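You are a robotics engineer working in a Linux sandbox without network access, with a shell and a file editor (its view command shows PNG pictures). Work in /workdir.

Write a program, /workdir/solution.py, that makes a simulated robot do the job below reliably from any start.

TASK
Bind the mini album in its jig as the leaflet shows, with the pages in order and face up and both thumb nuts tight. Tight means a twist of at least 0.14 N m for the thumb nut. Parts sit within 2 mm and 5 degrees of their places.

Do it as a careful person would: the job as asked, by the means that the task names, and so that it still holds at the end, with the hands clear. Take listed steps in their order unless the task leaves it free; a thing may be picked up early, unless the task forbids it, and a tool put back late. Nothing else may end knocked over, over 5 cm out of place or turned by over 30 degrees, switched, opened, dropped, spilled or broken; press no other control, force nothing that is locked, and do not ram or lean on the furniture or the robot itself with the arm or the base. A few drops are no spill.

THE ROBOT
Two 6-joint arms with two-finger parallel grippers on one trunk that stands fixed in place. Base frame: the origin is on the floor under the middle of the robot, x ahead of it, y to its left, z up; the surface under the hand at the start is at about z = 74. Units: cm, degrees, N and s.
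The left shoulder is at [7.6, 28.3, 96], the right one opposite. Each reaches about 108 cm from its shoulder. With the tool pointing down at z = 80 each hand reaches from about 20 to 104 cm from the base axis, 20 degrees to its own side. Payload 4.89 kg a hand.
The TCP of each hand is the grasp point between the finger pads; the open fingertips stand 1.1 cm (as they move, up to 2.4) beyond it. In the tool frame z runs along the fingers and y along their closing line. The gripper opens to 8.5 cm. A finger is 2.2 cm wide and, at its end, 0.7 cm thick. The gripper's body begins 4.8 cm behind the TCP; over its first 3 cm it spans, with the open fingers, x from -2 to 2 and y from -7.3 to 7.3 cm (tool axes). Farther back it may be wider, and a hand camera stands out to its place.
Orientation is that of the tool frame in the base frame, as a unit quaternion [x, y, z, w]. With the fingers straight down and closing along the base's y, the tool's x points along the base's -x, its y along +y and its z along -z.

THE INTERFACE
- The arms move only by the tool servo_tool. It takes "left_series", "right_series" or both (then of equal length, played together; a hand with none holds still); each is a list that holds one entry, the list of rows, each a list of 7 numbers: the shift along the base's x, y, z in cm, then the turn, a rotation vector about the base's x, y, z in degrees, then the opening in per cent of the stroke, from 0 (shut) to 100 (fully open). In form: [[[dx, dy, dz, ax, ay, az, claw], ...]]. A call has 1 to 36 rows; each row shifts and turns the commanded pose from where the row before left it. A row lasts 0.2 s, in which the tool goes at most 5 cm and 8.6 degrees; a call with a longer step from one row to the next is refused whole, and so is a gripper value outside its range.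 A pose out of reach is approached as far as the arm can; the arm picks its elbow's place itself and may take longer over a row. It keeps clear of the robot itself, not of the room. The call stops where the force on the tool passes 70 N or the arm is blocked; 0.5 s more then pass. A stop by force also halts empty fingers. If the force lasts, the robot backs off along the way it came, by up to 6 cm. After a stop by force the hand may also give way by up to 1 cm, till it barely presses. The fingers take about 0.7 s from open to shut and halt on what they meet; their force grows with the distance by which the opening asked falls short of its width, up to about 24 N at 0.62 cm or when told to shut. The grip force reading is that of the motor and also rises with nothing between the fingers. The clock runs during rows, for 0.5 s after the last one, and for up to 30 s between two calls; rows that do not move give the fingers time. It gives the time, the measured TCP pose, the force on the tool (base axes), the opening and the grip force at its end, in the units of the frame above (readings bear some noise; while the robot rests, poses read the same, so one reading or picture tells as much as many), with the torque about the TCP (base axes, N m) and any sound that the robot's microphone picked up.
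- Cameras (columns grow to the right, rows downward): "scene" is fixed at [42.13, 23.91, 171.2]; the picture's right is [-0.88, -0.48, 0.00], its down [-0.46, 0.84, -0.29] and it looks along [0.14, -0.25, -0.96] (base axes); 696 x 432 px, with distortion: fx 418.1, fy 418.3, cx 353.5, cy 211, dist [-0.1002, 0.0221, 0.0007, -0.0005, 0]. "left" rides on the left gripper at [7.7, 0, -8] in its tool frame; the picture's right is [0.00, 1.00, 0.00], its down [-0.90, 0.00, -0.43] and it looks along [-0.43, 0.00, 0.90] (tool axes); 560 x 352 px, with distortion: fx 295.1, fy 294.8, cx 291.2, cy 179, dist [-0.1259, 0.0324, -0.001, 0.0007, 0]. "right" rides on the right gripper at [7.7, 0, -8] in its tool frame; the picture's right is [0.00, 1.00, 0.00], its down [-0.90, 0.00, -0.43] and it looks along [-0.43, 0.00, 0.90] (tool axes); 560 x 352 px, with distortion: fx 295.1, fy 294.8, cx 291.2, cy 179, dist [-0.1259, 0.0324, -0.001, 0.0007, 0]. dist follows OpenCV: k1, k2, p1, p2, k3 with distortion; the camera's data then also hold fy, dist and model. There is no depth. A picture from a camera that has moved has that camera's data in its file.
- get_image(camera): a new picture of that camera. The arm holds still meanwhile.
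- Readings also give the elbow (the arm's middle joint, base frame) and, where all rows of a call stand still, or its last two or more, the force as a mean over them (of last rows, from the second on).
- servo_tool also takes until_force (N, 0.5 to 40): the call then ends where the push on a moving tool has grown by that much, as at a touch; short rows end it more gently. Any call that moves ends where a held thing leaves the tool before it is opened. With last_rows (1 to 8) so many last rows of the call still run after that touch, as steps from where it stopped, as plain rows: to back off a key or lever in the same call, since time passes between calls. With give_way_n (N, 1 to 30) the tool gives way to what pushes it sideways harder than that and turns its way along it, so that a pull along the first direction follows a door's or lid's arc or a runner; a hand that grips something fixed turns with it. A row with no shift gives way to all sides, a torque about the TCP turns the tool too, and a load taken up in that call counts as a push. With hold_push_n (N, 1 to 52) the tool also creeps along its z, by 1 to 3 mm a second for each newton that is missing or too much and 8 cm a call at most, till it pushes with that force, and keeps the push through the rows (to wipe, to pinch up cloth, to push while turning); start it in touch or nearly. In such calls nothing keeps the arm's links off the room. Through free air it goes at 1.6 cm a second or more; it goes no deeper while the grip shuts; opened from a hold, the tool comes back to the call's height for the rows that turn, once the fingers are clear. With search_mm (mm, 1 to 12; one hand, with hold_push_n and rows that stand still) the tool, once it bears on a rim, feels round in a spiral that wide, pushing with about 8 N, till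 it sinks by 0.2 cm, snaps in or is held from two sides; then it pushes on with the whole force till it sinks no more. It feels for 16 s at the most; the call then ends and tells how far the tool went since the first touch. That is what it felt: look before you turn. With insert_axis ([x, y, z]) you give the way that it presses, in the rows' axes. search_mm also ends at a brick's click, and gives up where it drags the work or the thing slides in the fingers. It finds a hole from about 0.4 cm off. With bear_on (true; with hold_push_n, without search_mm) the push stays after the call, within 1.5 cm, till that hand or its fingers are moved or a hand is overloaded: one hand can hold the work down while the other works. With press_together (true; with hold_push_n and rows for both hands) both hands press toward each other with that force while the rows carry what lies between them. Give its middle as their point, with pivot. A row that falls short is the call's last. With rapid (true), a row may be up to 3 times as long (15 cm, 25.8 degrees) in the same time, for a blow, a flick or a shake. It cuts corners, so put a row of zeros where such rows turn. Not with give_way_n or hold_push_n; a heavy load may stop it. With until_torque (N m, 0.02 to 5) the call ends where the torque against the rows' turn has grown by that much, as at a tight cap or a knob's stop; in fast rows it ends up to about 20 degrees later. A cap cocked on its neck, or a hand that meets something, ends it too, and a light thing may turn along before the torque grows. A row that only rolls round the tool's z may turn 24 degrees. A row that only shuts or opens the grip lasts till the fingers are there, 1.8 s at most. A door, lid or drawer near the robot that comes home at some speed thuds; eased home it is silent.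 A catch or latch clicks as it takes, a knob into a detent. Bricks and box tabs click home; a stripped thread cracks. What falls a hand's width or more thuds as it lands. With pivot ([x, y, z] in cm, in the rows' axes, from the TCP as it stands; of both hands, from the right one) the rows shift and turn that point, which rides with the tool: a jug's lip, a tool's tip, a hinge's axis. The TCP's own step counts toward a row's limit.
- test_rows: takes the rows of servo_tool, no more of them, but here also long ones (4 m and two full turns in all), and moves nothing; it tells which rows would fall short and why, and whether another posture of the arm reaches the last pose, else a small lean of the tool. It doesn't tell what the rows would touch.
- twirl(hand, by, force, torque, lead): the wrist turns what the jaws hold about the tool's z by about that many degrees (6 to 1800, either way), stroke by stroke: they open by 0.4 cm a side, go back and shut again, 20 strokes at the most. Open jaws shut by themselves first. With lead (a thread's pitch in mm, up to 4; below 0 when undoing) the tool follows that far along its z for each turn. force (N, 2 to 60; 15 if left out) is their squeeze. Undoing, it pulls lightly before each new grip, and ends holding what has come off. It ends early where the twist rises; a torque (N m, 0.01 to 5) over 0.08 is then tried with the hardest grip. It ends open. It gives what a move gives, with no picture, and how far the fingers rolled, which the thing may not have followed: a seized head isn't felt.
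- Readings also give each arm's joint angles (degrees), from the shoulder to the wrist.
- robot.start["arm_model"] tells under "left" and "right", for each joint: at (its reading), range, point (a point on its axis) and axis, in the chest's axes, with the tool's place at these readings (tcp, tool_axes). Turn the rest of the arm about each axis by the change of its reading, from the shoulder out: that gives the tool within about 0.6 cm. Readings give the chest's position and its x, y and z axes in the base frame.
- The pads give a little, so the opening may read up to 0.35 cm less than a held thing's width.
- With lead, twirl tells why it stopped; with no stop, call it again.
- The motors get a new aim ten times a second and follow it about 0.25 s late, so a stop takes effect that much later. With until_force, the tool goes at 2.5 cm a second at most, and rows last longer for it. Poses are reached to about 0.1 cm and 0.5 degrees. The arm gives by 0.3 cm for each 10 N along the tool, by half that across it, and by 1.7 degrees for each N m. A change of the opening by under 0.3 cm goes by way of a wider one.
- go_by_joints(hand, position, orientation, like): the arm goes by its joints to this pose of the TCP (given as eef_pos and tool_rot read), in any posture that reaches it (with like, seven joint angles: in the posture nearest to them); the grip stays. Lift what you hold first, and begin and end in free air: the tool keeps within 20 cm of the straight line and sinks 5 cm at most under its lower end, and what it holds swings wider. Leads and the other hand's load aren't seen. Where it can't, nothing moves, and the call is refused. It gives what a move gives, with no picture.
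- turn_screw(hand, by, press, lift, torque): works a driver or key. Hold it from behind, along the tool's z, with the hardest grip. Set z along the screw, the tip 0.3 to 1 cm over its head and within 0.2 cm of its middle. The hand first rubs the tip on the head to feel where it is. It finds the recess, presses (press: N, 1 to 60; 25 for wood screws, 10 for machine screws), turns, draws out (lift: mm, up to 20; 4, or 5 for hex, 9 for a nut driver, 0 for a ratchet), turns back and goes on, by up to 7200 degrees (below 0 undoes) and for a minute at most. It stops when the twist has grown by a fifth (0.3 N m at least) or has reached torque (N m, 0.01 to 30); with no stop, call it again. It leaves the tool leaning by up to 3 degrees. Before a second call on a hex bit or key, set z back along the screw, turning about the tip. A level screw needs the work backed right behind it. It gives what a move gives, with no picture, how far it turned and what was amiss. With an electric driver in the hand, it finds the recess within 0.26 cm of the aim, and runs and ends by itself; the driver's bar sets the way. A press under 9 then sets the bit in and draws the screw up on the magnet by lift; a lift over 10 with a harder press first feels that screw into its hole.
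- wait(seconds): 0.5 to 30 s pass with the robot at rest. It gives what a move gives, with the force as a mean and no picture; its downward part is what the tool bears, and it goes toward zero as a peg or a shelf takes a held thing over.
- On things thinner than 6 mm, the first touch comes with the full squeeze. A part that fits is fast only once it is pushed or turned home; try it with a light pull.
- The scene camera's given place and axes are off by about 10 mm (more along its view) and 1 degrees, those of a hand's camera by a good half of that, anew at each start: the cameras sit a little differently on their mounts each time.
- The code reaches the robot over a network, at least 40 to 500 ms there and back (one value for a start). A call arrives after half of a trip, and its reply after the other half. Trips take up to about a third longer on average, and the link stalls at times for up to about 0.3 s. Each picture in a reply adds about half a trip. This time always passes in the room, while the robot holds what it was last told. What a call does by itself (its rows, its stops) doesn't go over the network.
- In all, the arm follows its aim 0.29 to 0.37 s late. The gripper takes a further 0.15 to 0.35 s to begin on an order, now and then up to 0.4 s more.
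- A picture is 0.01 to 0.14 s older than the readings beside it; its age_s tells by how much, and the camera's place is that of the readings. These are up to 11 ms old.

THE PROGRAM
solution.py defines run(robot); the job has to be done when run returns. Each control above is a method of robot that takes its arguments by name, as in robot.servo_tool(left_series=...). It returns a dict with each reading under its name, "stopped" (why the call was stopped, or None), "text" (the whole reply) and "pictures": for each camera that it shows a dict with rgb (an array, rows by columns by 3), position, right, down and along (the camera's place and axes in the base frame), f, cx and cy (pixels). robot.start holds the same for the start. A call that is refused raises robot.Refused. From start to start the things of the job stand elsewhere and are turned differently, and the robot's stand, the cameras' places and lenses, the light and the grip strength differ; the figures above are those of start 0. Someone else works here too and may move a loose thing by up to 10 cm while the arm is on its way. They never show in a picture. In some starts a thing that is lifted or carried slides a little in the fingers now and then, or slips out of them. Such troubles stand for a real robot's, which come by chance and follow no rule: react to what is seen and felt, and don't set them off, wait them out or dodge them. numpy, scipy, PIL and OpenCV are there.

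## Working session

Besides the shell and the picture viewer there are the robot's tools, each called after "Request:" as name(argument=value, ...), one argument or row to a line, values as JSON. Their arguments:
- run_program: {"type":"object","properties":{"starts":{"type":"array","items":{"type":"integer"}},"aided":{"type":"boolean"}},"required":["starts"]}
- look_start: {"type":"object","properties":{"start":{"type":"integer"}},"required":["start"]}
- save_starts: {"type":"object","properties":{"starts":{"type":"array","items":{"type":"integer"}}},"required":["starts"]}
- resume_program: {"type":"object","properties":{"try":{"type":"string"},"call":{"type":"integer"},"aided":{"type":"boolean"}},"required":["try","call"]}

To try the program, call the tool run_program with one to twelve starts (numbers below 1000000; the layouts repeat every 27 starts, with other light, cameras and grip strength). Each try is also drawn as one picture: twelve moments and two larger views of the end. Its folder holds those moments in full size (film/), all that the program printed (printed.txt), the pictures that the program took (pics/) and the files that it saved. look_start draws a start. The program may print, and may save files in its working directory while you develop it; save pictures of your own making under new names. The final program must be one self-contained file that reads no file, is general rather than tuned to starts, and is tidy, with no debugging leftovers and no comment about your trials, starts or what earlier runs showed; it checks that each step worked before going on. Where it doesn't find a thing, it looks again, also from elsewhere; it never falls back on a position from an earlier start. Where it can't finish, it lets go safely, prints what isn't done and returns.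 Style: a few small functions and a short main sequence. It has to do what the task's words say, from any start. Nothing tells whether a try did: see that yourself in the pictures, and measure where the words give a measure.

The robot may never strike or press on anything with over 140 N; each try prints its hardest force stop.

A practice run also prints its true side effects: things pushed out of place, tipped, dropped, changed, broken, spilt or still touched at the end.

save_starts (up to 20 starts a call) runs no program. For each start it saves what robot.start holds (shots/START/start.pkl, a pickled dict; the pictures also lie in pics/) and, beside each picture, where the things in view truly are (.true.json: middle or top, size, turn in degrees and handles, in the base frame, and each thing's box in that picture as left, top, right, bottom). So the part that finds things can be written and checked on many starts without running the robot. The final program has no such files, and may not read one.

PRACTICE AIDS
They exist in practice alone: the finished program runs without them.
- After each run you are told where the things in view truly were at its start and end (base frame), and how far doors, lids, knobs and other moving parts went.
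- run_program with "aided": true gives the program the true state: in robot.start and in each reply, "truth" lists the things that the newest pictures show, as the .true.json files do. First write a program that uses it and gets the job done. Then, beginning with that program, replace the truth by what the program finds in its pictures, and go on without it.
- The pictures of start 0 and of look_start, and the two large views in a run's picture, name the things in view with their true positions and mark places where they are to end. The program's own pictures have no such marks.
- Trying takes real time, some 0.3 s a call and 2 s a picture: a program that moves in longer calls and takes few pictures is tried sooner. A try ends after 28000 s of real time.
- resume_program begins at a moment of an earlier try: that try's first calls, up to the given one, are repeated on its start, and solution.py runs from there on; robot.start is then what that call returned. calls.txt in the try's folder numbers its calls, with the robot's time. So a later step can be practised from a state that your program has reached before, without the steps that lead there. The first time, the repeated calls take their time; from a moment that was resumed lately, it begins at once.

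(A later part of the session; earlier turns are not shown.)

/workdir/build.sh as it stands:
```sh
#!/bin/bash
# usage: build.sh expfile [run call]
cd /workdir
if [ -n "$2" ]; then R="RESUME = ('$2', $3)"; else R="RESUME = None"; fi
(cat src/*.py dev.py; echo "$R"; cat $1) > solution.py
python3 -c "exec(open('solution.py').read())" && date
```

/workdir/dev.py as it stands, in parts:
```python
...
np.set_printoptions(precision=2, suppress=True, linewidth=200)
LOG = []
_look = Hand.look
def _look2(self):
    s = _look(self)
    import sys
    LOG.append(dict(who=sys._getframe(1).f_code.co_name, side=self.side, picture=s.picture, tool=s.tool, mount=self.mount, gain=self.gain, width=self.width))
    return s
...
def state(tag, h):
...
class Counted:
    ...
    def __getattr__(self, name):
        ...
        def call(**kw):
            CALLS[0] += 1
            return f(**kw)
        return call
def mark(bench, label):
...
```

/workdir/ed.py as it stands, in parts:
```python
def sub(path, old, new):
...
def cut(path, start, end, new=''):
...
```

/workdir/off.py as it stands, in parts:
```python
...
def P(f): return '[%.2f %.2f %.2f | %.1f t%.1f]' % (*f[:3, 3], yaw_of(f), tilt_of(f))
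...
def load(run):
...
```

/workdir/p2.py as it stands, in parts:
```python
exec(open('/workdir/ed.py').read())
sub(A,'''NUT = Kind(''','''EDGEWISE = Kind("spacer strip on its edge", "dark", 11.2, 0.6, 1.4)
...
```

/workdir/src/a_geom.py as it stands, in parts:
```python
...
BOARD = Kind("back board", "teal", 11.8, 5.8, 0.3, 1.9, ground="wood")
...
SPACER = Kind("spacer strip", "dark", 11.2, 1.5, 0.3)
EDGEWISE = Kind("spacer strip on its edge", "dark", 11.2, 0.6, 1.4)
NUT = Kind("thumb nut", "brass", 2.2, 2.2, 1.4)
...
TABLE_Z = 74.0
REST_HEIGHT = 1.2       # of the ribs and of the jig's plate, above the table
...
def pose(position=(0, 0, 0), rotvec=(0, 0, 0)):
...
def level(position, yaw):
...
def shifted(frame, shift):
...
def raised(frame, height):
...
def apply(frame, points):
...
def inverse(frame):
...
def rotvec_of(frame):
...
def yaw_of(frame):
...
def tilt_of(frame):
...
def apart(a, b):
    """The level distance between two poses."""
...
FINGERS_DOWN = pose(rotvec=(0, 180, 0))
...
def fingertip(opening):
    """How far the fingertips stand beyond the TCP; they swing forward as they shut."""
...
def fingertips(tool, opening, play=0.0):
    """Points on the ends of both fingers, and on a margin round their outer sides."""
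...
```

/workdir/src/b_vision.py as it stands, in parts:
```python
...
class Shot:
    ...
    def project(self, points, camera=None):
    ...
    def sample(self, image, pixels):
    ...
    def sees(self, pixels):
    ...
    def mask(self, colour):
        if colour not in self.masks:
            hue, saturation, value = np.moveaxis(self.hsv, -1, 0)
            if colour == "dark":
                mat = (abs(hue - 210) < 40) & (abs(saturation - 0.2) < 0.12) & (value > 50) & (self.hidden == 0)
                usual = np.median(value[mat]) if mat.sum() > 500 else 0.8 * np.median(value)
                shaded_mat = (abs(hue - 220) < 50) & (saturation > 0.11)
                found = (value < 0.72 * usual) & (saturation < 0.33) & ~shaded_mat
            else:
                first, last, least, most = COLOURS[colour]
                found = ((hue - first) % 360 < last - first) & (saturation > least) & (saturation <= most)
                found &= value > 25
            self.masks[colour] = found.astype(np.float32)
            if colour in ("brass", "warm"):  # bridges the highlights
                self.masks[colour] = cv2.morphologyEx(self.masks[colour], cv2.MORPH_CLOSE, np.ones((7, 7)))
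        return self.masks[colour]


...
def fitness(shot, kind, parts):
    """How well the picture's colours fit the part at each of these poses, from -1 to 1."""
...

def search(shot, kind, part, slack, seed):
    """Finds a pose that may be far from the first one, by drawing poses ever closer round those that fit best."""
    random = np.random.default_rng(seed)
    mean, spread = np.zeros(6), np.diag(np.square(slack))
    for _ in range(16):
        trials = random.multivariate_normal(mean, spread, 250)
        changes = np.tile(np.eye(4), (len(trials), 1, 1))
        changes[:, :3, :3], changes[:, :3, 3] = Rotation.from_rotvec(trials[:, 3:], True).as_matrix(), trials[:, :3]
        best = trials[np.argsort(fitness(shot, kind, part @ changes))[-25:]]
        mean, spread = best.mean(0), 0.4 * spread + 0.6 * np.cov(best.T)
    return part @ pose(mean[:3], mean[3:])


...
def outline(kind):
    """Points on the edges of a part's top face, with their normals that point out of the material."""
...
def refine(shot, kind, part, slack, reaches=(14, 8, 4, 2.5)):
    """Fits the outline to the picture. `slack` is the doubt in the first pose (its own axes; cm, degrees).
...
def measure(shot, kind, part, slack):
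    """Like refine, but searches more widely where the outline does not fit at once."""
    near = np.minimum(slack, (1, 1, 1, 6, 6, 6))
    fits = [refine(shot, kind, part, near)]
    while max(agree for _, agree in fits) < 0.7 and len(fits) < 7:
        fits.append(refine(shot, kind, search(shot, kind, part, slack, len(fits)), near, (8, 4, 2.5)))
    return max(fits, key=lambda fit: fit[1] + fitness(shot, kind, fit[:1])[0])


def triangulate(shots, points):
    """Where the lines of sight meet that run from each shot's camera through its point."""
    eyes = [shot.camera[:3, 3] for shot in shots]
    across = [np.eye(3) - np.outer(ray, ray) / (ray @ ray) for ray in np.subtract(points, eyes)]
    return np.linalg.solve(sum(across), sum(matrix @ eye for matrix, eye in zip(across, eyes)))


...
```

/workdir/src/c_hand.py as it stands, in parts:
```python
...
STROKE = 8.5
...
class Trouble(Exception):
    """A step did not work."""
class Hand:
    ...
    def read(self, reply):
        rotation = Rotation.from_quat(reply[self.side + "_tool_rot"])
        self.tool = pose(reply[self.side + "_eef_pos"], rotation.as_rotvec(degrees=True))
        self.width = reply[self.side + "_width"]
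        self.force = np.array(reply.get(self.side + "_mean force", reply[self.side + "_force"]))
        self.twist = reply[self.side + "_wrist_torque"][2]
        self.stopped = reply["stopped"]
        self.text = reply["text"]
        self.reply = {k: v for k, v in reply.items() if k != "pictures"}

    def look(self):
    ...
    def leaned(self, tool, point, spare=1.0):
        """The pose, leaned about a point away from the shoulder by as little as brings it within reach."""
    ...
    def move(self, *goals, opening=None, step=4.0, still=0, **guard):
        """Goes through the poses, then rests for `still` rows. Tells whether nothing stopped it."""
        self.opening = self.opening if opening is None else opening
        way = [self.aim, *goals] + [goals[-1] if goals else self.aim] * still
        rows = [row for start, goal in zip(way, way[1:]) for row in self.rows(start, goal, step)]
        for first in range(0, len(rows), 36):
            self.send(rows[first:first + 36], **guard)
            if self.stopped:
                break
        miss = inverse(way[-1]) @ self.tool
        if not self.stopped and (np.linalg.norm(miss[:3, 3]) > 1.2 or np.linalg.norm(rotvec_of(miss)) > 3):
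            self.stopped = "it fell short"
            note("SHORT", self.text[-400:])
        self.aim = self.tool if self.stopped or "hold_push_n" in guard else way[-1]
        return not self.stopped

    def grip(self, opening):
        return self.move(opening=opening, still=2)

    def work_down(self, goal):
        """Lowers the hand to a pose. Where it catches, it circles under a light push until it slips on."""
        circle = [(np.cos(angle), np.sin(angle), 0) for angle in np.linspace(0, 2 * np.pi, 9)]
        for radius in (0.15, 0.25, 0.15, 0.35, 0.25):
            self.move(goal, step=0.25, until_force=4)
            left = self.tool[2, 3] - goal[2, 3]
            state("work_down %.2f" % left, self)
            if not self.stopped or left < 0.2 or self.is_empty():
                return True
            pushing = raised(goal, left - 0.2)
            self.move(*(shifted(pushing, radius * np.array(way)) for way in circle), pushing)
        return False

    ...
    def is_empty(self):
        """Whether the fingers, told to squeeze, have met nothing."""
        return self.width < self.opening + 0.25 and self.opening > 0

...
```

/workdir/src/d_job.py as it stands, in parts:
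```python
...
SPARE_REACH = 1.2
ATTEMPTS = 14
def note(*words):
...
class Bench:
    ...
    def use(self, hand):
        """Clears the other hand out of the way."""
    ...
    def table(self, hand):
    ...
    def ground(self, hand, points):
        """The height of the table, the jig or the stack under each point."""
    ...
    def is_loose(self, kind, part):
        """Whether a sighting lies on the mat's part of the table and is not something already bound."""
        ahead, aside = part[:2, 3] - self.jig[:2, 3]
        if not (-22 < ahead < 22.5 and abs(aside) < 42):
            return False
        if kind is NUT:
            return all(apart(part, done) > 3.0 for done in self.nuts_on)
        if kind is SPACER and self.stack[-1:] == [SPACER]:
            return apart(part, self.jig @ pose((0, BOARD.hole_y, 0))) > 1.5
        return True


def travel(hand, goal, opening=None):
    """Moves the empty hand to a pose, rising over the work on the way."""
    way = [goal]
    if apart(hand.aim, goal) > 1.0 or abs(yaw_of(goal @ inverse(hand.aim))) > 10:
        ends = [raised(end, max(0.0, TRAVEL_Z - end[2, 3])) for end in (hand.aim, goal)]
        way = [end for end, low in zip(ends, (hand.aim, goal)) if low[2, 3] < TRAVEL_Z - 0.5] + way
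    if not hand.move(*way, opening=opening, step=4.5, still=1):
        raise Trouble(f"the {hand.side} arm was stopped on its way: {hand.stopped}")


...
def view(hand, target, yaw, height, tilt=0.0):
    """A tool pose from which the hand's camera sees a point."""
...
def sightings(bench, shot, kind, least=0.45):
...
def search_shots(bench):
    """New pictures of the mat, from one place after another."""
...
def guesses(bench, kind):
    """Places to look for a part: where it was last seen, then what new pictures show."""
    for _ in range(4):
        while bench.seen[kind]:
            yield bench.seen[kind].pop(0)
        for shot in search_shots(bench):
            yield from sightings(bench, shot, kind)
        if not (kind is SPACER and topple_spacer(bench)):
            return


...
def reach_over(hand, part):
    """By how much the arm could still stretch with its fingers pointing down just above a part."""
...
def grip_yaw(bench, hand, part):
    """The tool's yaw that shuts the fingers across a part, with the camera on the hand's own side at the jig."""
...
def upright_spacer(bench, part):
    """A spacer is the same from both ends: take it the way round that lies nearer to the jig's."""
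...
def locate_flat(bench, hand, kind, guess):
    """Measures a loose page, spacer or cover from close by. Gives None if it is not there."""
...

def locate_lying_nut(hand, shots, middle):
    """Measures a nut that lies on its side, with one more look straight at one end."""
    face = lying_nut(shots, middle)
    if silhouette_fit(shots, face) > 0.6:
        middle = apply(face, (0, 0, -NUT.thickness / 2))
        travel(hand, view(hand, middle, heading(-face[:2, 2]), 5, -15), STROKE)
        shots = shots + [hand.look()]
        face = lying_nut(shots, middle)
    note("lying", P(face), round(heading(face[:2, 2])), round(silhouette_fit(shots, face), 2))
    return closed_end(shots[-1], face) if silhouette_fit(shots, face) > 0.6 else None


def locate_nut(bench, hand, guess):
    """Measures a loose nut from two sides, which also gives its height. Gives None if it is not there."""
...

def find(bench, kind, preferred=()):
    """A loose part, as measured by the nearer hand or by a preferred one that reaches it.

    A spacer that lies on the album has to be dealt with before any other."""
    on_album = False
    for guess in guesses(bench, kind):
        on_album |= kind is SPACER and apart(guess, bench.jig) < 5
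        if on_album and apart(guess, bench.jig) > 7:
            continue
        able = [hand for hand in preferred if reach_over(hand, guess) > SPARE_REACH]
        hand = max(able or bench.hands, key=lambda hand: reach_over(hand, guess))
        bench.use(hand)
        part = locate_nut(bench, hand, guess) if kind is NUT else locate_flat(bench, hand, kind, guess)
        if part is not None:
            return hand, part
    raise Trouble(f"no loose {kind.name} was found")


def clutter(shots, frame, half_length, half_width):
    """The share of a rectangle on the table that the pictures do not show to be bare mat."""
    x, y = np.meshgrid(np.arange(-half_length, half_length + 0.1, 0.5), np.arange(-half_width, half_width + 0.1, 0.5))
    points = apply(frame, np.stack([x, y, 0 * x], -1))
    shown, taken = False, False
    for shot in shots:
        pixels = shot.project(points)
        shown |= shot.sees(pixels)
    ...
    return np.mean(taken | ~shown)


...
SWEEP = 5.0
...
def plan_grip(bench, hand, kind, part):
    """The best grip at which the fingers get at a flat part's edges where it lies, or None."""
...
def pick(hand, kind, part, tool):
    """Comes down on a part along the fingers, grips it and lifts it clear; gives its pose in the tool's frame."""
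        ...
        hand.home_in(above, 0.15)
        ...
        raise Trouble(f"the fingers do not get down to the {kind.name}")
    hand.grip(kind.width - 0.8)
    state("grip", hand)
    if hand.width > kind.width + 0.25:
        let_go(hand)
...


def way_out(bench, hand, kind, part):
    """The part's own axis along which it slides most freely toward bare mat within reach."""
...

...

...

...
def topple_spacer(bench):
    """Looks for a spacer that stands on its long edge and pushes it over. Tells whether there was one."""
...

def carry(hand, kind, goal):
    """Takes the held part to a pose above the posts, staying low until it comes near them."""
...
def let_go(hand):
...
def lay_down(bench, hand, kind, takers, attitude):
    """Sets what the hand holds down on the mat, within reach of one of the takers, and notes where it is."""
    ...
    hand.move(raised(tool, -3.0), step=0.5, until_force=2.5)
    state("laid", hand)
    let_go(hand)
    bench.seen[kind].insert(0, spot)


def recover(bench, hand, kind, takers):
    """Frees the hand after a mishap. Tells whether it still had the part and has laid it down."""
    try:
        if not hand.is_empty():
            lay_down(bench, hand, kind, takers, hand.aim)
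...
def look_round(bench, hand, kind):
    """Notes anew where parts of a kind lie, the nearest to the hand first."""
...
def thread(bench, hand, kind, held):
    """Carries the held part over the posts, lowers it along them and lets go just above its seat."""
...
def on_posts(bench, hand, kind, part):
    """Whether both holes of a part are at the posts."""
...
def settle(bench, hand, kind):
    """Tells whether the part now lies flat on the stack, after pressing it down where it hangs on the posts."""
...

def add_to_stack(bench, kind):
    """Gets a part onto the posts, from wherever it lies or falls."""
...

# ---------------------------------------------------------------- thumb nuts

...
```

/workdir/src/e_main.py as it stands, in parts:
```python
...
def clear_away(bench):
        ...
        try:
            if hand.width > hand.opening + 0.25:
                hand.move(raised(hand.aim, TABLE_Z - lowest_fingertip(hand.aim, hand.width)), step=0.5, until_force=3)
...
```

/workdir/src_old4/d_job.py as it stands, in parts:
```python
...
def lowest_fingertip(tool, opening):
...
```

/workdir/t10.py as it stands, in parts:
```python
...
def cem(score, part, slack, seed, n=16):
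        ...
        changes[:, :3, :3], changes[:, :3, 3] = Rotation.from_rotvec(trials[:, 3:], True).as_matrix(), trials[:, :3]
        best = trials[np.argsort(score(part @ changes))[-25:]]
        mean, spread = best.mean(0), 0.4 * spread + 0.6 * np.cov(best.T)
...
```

```bash
cd /workdir; cat > /tmp/e.py <<'E'
exec(open('/workdir/ed.py').read())
sub(B,'''def search(shot, kind, part, slack, seed):
    """Finds a pose that may be far from the first one, by drawing poses ever closer round those that fit best."""''',
'''def search(score, part, slack, seed=0):
    """Finds a pose that may be far from the first one, by drawing poses ever closer round those that score best."""''')
sub(B,"best = trials[np.argsort(fitness(shot, kind, part @ changes))[-25:]]","best = trials[np.argsort(score(part @ changes))[-25:]]")
sub(B,"        fits.append(refine(shot, kind, search(shot, kind, part, slack, len(fits)), near, (8, 4, 2.5)))",
"        rough = search(lambda parts: fitness(shot, kind, parts), part, slack, len(fits))\n        fits.append(refine(shot, kind, rough, near, (8, 4, 2.5)))")
sub(B,'''def triangulate(shots, points):''','''def dark_and_light(shots, middles, margin=0.0):
    """For each pose of a spacer's middle, how much of its silhouettes is dark in the pictures and how much is not."""
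    half, random = np.array([SPACER.length, SPACER.width, SPACER.thickness]) / 2 + margin, np.random.default_rng(0)
    areas, middles = half.prod() / half, np.array(middles)
    normals = np.eye(3)[random.choice(3, 700, p=areas / areas.sum())] * random.choice((-1, 1), (700, 1))
    points = np.where(normals, normals, random.uniform(-1, 1, (700, 3))) * half
    turns = middles[:, :3, :3].transpose(0, 2, 1)
    points, normals, total = points @ turns + middles[:, None, :3, 3], normals @ turns, 0.0
    for shot in shots:
        rays, pixels = shot.camera[:3, 3] - points, shot.project(points)
        sizes = areas.sum() * abs(np.sum(normals * rays, -1)) / np.linalg.norm(rays, axis=-1) ** 3 * shot.sees(pixels)
        dark = shot.sample(shot.mask("dark"), pixels)
        total += np.mean(sizes * np.array([dark, 1 - dark]), -1)
    return total


def fallen_spacer(shots, guess):
    """Fits a spacer at any roll to its silhouettes. Gives the pose of its upper face, or None if it is not there."""
    def score(middles):
        return np.subtract(*dark_and_light(shots, middles))

    fits = [search(score, guess @ pose(rotvec=(roll, 0, 0)), (1, 1, 1, 25, 7, 7)) for roll in (-50, 50)]
    middle = fits[np.argmax(score(fits))]
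    flat = search(score, level(middle[:3, 3], yaw_of(middle)), (0.3, 0.3, 0.3, 0, 0, 2))
    note("x strip", P(middle), P(flat), np.round(1000 * score([middle, flat]), 1))
    if score([flat]) > 0.93 * score([middle]):
        middle = flat
    dark, light = dark_and_light(shots, [middle])[:, 0]
    dark_rim, light_rim = dark_and_light(shots, [middle], 0.4)[:, 0] - (dark, light)
    note("x dark", round(dark / (dark + light + 1e-9), 2), round(dark_rim / (dark_rim + light_rim + 1e-9), 2))
    if dark <= 1.5 * light or light_rim <= 2 * dark_rim:
        return None
    return middle @ pose(rotvec=(180 * (middle[2, 2] < 0), 0, 0)) @ pose((0, 0, SPACER.thickness / 2))


def triangulate(shots, points):''')
sub(C,'''        miss = inverse(way[-1]) @ self.tool
        if not self.stopped and (np.linalg.norm(miss[:3, 3]) > 1.2 or np.linalg.norm(rotvec_of(miss)) > 3):
            self.stopped = "it fell short"
            note("SHORT", self.text[-400:])
        self.aim = self.tool if self.stopped or "hold_push_n" in guard else way[-1]
''','''        self.aim = self.tool if self.stopped or "hold_push_n" in guard else way[-1]
        miss = inverse(self.aim) @ self.tool
        if np.linalg.norm(miss[:3, 3]) > 1.2 or np.linalg.norm(rotvec_of(miss)) > 3:
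            note("SHORT", P(self.aim), P(self.tool))
            self.aim, self.stopped = self.tool, "it fell short"
''')
sub(C,"if not self.stopped or left < 0.2 or self.is_empty():","if not self.stopped or left < 0.2 or (self.opening and self.is_empty()):")
sub(C,"return self.width < self.opening + 0.25 and self.opening > 0","return self.width < self.opening + (0.25 if self.opening else 0.15)")
sub(C,'''        self.text = reply["text"]
''','')
sub(M,"if hand.width > hand.opening + 0.25:","if not hand.is_empty():")
sub(D,'''        if not (-22 < ahead < 22.5 and abs(aside) < 42):
            return False
        if kind is NUT:
            return all(apart(part, done) > 3.0 for done in self.nuts_on)
        if kind is SPACER and self.stack[-1:] == [SPACER]:
            return apart(part, self.jig @ pose((0, BOARD.hole_y, 0))) > 1.5
        return True
''','''        bound = kind is NUT and any(apart(part, done) < 3.0 for done in self.nuts_on)
        return -22 < ahead < 22.5 and abs(aside) < 42 and not bound
''')
sub(D,'''    way = [goal]
    if apart(hand.aim, goal)''','''    way, hand.aim = [goal], hand.tool
    if apart(hand.aim, goal)''')
sub(D,'''    for _ in range(4):
        while bench.seen[kind]:
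            yield bench.seen[kind].pop(0)
        for shot in search_shots(bench):
            yield from sightings(bench, shot, kind)
        if not (kind is SPACER and topple_spacer(bench)):
            return
''','''    while bench.seen[kind]:
        yield bench.seen[kind].pop(0)
    for shot in search_shots(bench):
        yield from sightings(bench, shot, kind)
    for shot in search_shots(bench):
        yield from sightings(bench, shot, EDGEWISE, 0.6) if kind is SPACER else sightings(bench, shot, kind, 0.3)
''')
sub(D,'''def locate_lying_nut(hand''','''def locate_fallen_spacer(bench, hand, guess):
    """Measures a spacer that may lie at any height and roll, from above and both sides. Gives None if it is not there."""
    guess = upright_spacer(bench, level((*guess[:2, 3], bench.table(hand) + REST_HEIGHT), yaw_of(guess)))
    shots = []
    for aside in (0, -8, 8):
        travel(hand, view(hand, apply(guess, (0, aside, 0)), grip_yaw(bench, hand, guess), 8), STROKE)
        shots.append(hand.look())
    part = fallen_spacer(shots, guess)
    if part is None or part[2, 3] < bench.table(hand) - 0.3:
        return None
    sunk = np.percentile(bench.ground(hand, apply(part, outline(SPACER)[0])), 70) + SPACER.thickness - part[2, 3]
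    note("look spacer", P(raised(part, sunk) if tilt_of(part) < 1 and sunk > -0.4 else part), 1, 1)
    return upright_spacer(bench, raised(part, sunk) if tilt_of(part) < 1 and -0.4 < sunk < 0.5 else part)


def locate_lying_nut(hand''')
cut(D,'''def find(bench, kind, preferred=()):''','''def clutter(''','''def find(bench, kind, preferred=()):
    """A loose part, as measured by the nearer hand or by a preferred one that reaches it."""
    for guess in guesses(bench, kind):
        able = [hand for hand in preferred if reach_over(hand, guess) > SPARE_REACH]
        hand = max(able or bench.hands, key=lambda hand: reach_over(hand, guess))
        bench.use(hand)
        part = locate_nut(bench, hand, guess) if kind is NUT else locate_flat(bench, hand, kind, guess)
        if kind is SPACER and (part is None or tilt_of(part) > 0.5 or apart(part, bench.jig) < 14):
            part = locate_fallen_spacer(bench, hand, guess if part is None else part)
        if part is not None:
            return hand, part
    raise Trouble(f"no loose {kind.name} was found")


''')
sub(D,'''    hand.grip(kind.width - 0.8)
    state("grip", hand)
''','''    hand.grip(max(0.0, kind.width - 0.8))
    if kind is SPACER and hand.is_empty():  # it may have tipped onto its edge
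        hand.grip(0)
    state("grip", hand)
''')
cut(D,'''def way_out(''','''def carry(''','''def pusher(bench, hand, kind, part, axis):
    """The tool's pose for sliding a part along an axis of its own, and whether the shut fingertips get behind its edge."""
    half, flat = abs(axis) @ (kind.length / 2, kind.width / 2, 0), level((0, 0, 0), yaw_of(part))
    for behind in (1.1 + 0.4 * abs(axis[0]), -min(half, 1.2)):
        place = apply(part, -half * axis) - behind * apply(flat, axis)
        tool = level(place, grip_yaw(bench, hand, part)) @ FINGERS_DOWN @ pose((0, 0, -fingertip(0)))
        if bench.ground(hand, fingertips(tool, 0, 0.2)).max() < place[2] - 0.1:
            break
    return hand.leaned(tool, place), behind > 0


def ways_out(bench, hand, kind, part):
    """The part's own axes, those first along which it can be pushed freely toward bare mat within reach."""
    x, y = np.mgrid[-1:1:25j, -1:1:13j]
    body = apply(part, np.stack([x * kind.length / 2, y * kind.width / 2, 0 * x - kind.thickness], -1))
    flat = level((*part[:2, 3], TABLE_Z), yaw_of(part))

    def drawback(axis):
        way = flat[:3, :3] @ axis
        hits = np.array([bench.ground(hand, body + step * way) > body[..., 2] + 0.2 for step in np.linspace(0, SWEEP, 11)])
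        goal, by_edge = shifted(flat, SWEEP * way), pusher(bench, hand, kind, part, axis)[1]
        return (2 * np.mean(np.maximum.accumulate(np.any(hits & ~hits[0], (1, 2))))
                + clutter(bench.overviews, goal, kind.length / 2 + 1, kind.width / 2 + 1.5)
                + 0.2 * max(0.0, SPARE_REACH - reach_over(hand, goal)) + 0.15 * abs(axis[0])
                + (0 if by_edge else 1.2 / max(kind.width, 1.5)))

    axes = np.array([(1, 0, 0), (-1, 0, 0), (0, 1, 0), (0, -1, 0)])
    note("x ways", np.round([drawback(axis) for axis in axes], 2))
    return sorted(axes, key=drawback)


def sweep(bench, hand, kind, part, axis):
    """Slides a part that cannot be gripped along one of its axes. Gives the place at which to look for it."""
    way = apply(level((0, 0, 0), yaw_of(part)), axis)
    tool, by_edge = pusher(bench, hand, kind, part, axis)
    travel(hand, raised(tool, 4.0), 0.0)
    hand.move(raised(tool, TABLE_Z - 0.5 - lowest_fingertip(tool, 0)), step=0.5, until_force=2.5)
    state("x down %d" % (2 * by_edge - 1), hand)
    push = 2.5 if by_edge else 6
    hand.move(still=5, hold_push_n=push)
    end = shifted(hand.aim, SWEEP * way)
    if not hand.move(end, step=0.2, hold_push_n=push, until_force=9):  # caught at a step
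        state("x caught", hand)
        hand.move(raised(hand.aim, 0.35))
        hand.move(raised(end, hand.aim[2, 3] - end[2, 3]), step=0.5, until_force=5)
    state("x swept", hand)
    hand.move(raised(hand.aim, 3.5), step=1.5)
    return shifted(part, SWEEP / 2 * way)


''')
sub(D,'''    state("laid", hand)
    let_go(hand)
''','''    state("laid", hand)
    if hand.width < EDGEWISE.width:  # a spacer on its edge, which one finger now tips over
        hand.grip(2.0)
        low = raised(hand.aim, bench.table(hand) + 0.8 - lowest_fingertip(hand.aim, 2.0))
        hand.move(low, low @ pose((0, 2.0, 0)), step=0.5, until_force=4)
    let_go(hand)
''')
cut(D,'''def add_to_stack(''','''# ---------------------------------------------------------------- thumb nuts''','''def bring(bench, hand, kind, part, repeats):
    """Threads a part onto the posts and tells so, or else only moves it to where it is better to grip."""
    shape = kind
    if kind is SPACER and abs(part[2, 1]) > 0.8:
        shape, part = EDGEWISE, part @ pose(rotvec=(-90 * np.sign(part[2, 1]), 0, 0)) @ pose((0, 0, SPACER.width / 2))
    tool = plan_grip(bench, hand, shape, part) if repeats % 3 < 2 else None
    if tool is None:
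        bench.seen[kind].insert(0, sweep(bench, hand, shape, part, ways_out(bench, hand, shape, part)[repeats % 2]))
        return False
    held = pick(hand, shape, part, tool)
    if hand.width < EDGEWISE.width:
        lay_down(bench, hand, kind, [hand], level((0, 0, 0), grip_yaw(bench, hand, bench.jig)) @ FINGERS_DOWN)
        return False
    thread(bench, hand, kind, held)
    return True


def add_to_stack(bench, kind):
    """Gets a part onto the posts, from wherever it lies or falls."""
    tried = []
    for _ in range(ATTEMPTS):
        hand, part = find(bench, kind)
        repeats = sum(apart(part, earlier) < 0.7 for earlier in tried)
        tried.append(part)
        try:
            if (repeats or not on_posts(bench, hand, kind, part)) and not bring(bench, hand, kind, part, repeats):
                continue
        except Trouble as trouble:
            note("TROUBLE", trouble)
            if recover(bench, hand, kind, [hand]):
                continue
        if settle(bench, hand, kind):
            bench.stack.append(kind)
            return
        look_round(bench, hand, kind)
    raise Trouble(f"the {kind.name} did not get onto the posts")


''')
E
python3 /tmp/e.py; cat ed.py; grep -n "def clutter\|def carry\|thumb nuts$" src/d_job.py
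cat > t7.py <<'E'
from off import *
for r,i,(u,v) in (('5',136,(232,190)),('5',66,(205,180)),('3',45,(310,170)),('20',35,(310,170)),('15',110,(298,170))):
    s=load('032_start'+r)[i]; h=s.hsv[v-15:v+15,u-4:u+4].reshape(-1,3)
    hue,sat,val=np.moveaxis(s.hsv,-1,0); mat=(abs(hue - 210) < 40) & (abs(sat - 0.2) < 0.12) & (val > 50) & (s.hidden == 0)
    us=np.median(val[mat]); sh=(val<0.72*us)&(sat<0.33)&(abs(hue-220)<50)&(sat>0.11)&(s.hidden==0)
    print(r,i,np.percentile(h,[10,50,90],axis=0).T.ravel(),'usual',us,'shade',sh.sum(),np.percentile(val[sh]/us,[1,10,25,50]))
E
python3 t7.py
```

```text
def sub(path, old, new):
    s=open(path).read(); assert s.count(old)==1,(path,old,s.count(old)); open(path,'w').write(s.replace(old,new))
def cut(path, start, end, new=''):
    s=open(path).read(); i=s.index(start); j=s.index(end,i) if end else len(s); open(path,'w').write(s[:i]+new+s[j:])
A,B,C,D,M=['/workdir/src/'+n for n in ('a_geom.py','b_vision.py','c_hand.py','d_job.py','e_main.py')]
307:def clutter(shots, frame, half_length, half_width):
451:def carry(hand, kind, goal):
631:# ---------------------------------------------------------------- thumb nuts
5 136 [208.92 211.46 213.85   0.15   0.16   0.17  80.3   85.9   88.53] usual 86.85965 shade 7719 [0.27 0.29 0.36 0.6 ]
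5 66 [208.41 211.07 213.52   0.16   0.17   0.18  86.36  87.63  91.62] usual 90.39208 shade 4194 [0.32 0.43 0.5  0.61]
3 45 [206.61 299.16 337.85   0.01   0.02   0.03  48.45  49.93  51.92] usual 112.21231 shade 4129 [0.37 0.49 0.56 0.63]
20 35 [227.26 262.39 286.14   0.01   0.02   0.03  50.72  51.85  53.28] usual 128.08907 shade 4325 [0.36 0.45 0.54 0.62]
15 110 [ 20.14 252.17 341.64   0.01   0.02   0.03  47.72  50.83  54.75] usual 116.13083 shade 2897 [0.35 0.48 0.55 0.64]
```

```bash
cd /workdir; cat > /tmp/e.py <<'E'
exec(open('/workdir/ed.py').read())
sub(B,"shaded_mat = (abs(hue - 220) < 50) & (saturation > 0.11)","shaded_mat = (abs(hue - 220) < 50) & (saturation > 0.11) & (value > 0.36 * usual)")
sub('/workdir/dev.py',"            return f(**kw)\n","            r = f(**kw); TRUTH[0] = r.get('truth') or TRUTH[0]\n            return r\n")
sub('/workdir/dev.py',"LOG = []\n","LOG = []; TRUTH = [None]\n")
sub('/workdir/dev.py',"gain=self.gain, width=self.width))","gain=self.gain, width=self.width, truth=TRUTH[0]))")
E
python3 /tmp/e.py; ./build.sh exp11.py; head -c 700 shots/0/*right*.true.json 2>/dev/null || ls shots/0 shots/0/*
cat > t7.py <<'E'
from off import *
for r,ix,g in (('3',(43,44,45),(83.5,5,-100)),('3',(73,74,75),(81.4,4.8,-80)),('22',(37,38,39),(82,3.4,-90)),('20',(33,34,35),(77.5,5.5,-90)),('5',(133,134,136),(83,-2,-90)),('15',(108,109,110),(96,12,-95)),('3',(43,44,45),(76,6.8,0))):
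    L=load('032_start'+r); shots=[L[i] for i in ix]
    note=print
    b=fallen_spacer(shots,level((g[0],g[1],75.3),g[2])); print(r, b is not None and P(b))
E
sed -i 's/^    note=print$/    import off; off.note=print/' t7.py; python3 t7.py
```

```text
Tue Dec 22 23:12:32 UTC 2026
shots/0/start.pkl

shots/0:
pics
start.pkl

shots/0/pics:
000_left.json
000_left.png
000_left.true.json
000_right.json
000_right.png
000_right.true.json
000_scene.json
000_scene.png
000_scene.true.json
x strip [83.54 4.74 74.18 | -101.1 t10.3] [83.53 4.74 74.19 | -101.0 t0.0] [18.1 17.6]
x dark 0.89 0.06
3 [83.53 4.74 74.34 | -101.0 t0.0]
x strip [81.50 4.97 75.12 | -79.8 t34.4] [81.54 4.97 75.12 | -80.7 t0.0] [15.7 10.8]
x dark 0.93 0.14
3 [81.59 4.97 75.24 | -79.8 t34.4]
x strip [82.35 3.54 76.48 | -90.1 t73.0] [82.75 3.32 76.04 | -89.4 t0.0] [22.  13.5]
x dark 0.93 0.06
22 [82.21 3.54 76.52 | -90.1 t73.0]
x strip [77.65 4.74 74.36 | -92.5 t21.1] [77.65 4.66 74.35 | -91.9 t0.0] [15.7 14.1]
x dark 0.91 0.15
20 [77.70 4.74 74.50 | -92.5 t21.1]
x strip [83.11 -1.92 78.01 | -87.8 t32.0] [83.04 -1.74 78.25 | -87.2 t0.0] [17.4 10.3]
x dark 0.87 0.07
5 [83.18 -1.90 78.14 | -87.8 t32.0]
x strip [96.16 12.48 74.15 | -99.5 t7.9] [96.17 12.59 74.22 | -99.3 t0.0] [14.6 14.4]
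x dark 0.94 0.07
15 [96.17 12.59 74.37 | -99.3 t0.0]
x strip [66.30 3.65 64.20 | 32.3 t84.8] [64.66 2.86 63.52 | 28.2 t0.0] [-1.6 -4.8]
x dark 0.02 0.03
3 False
```

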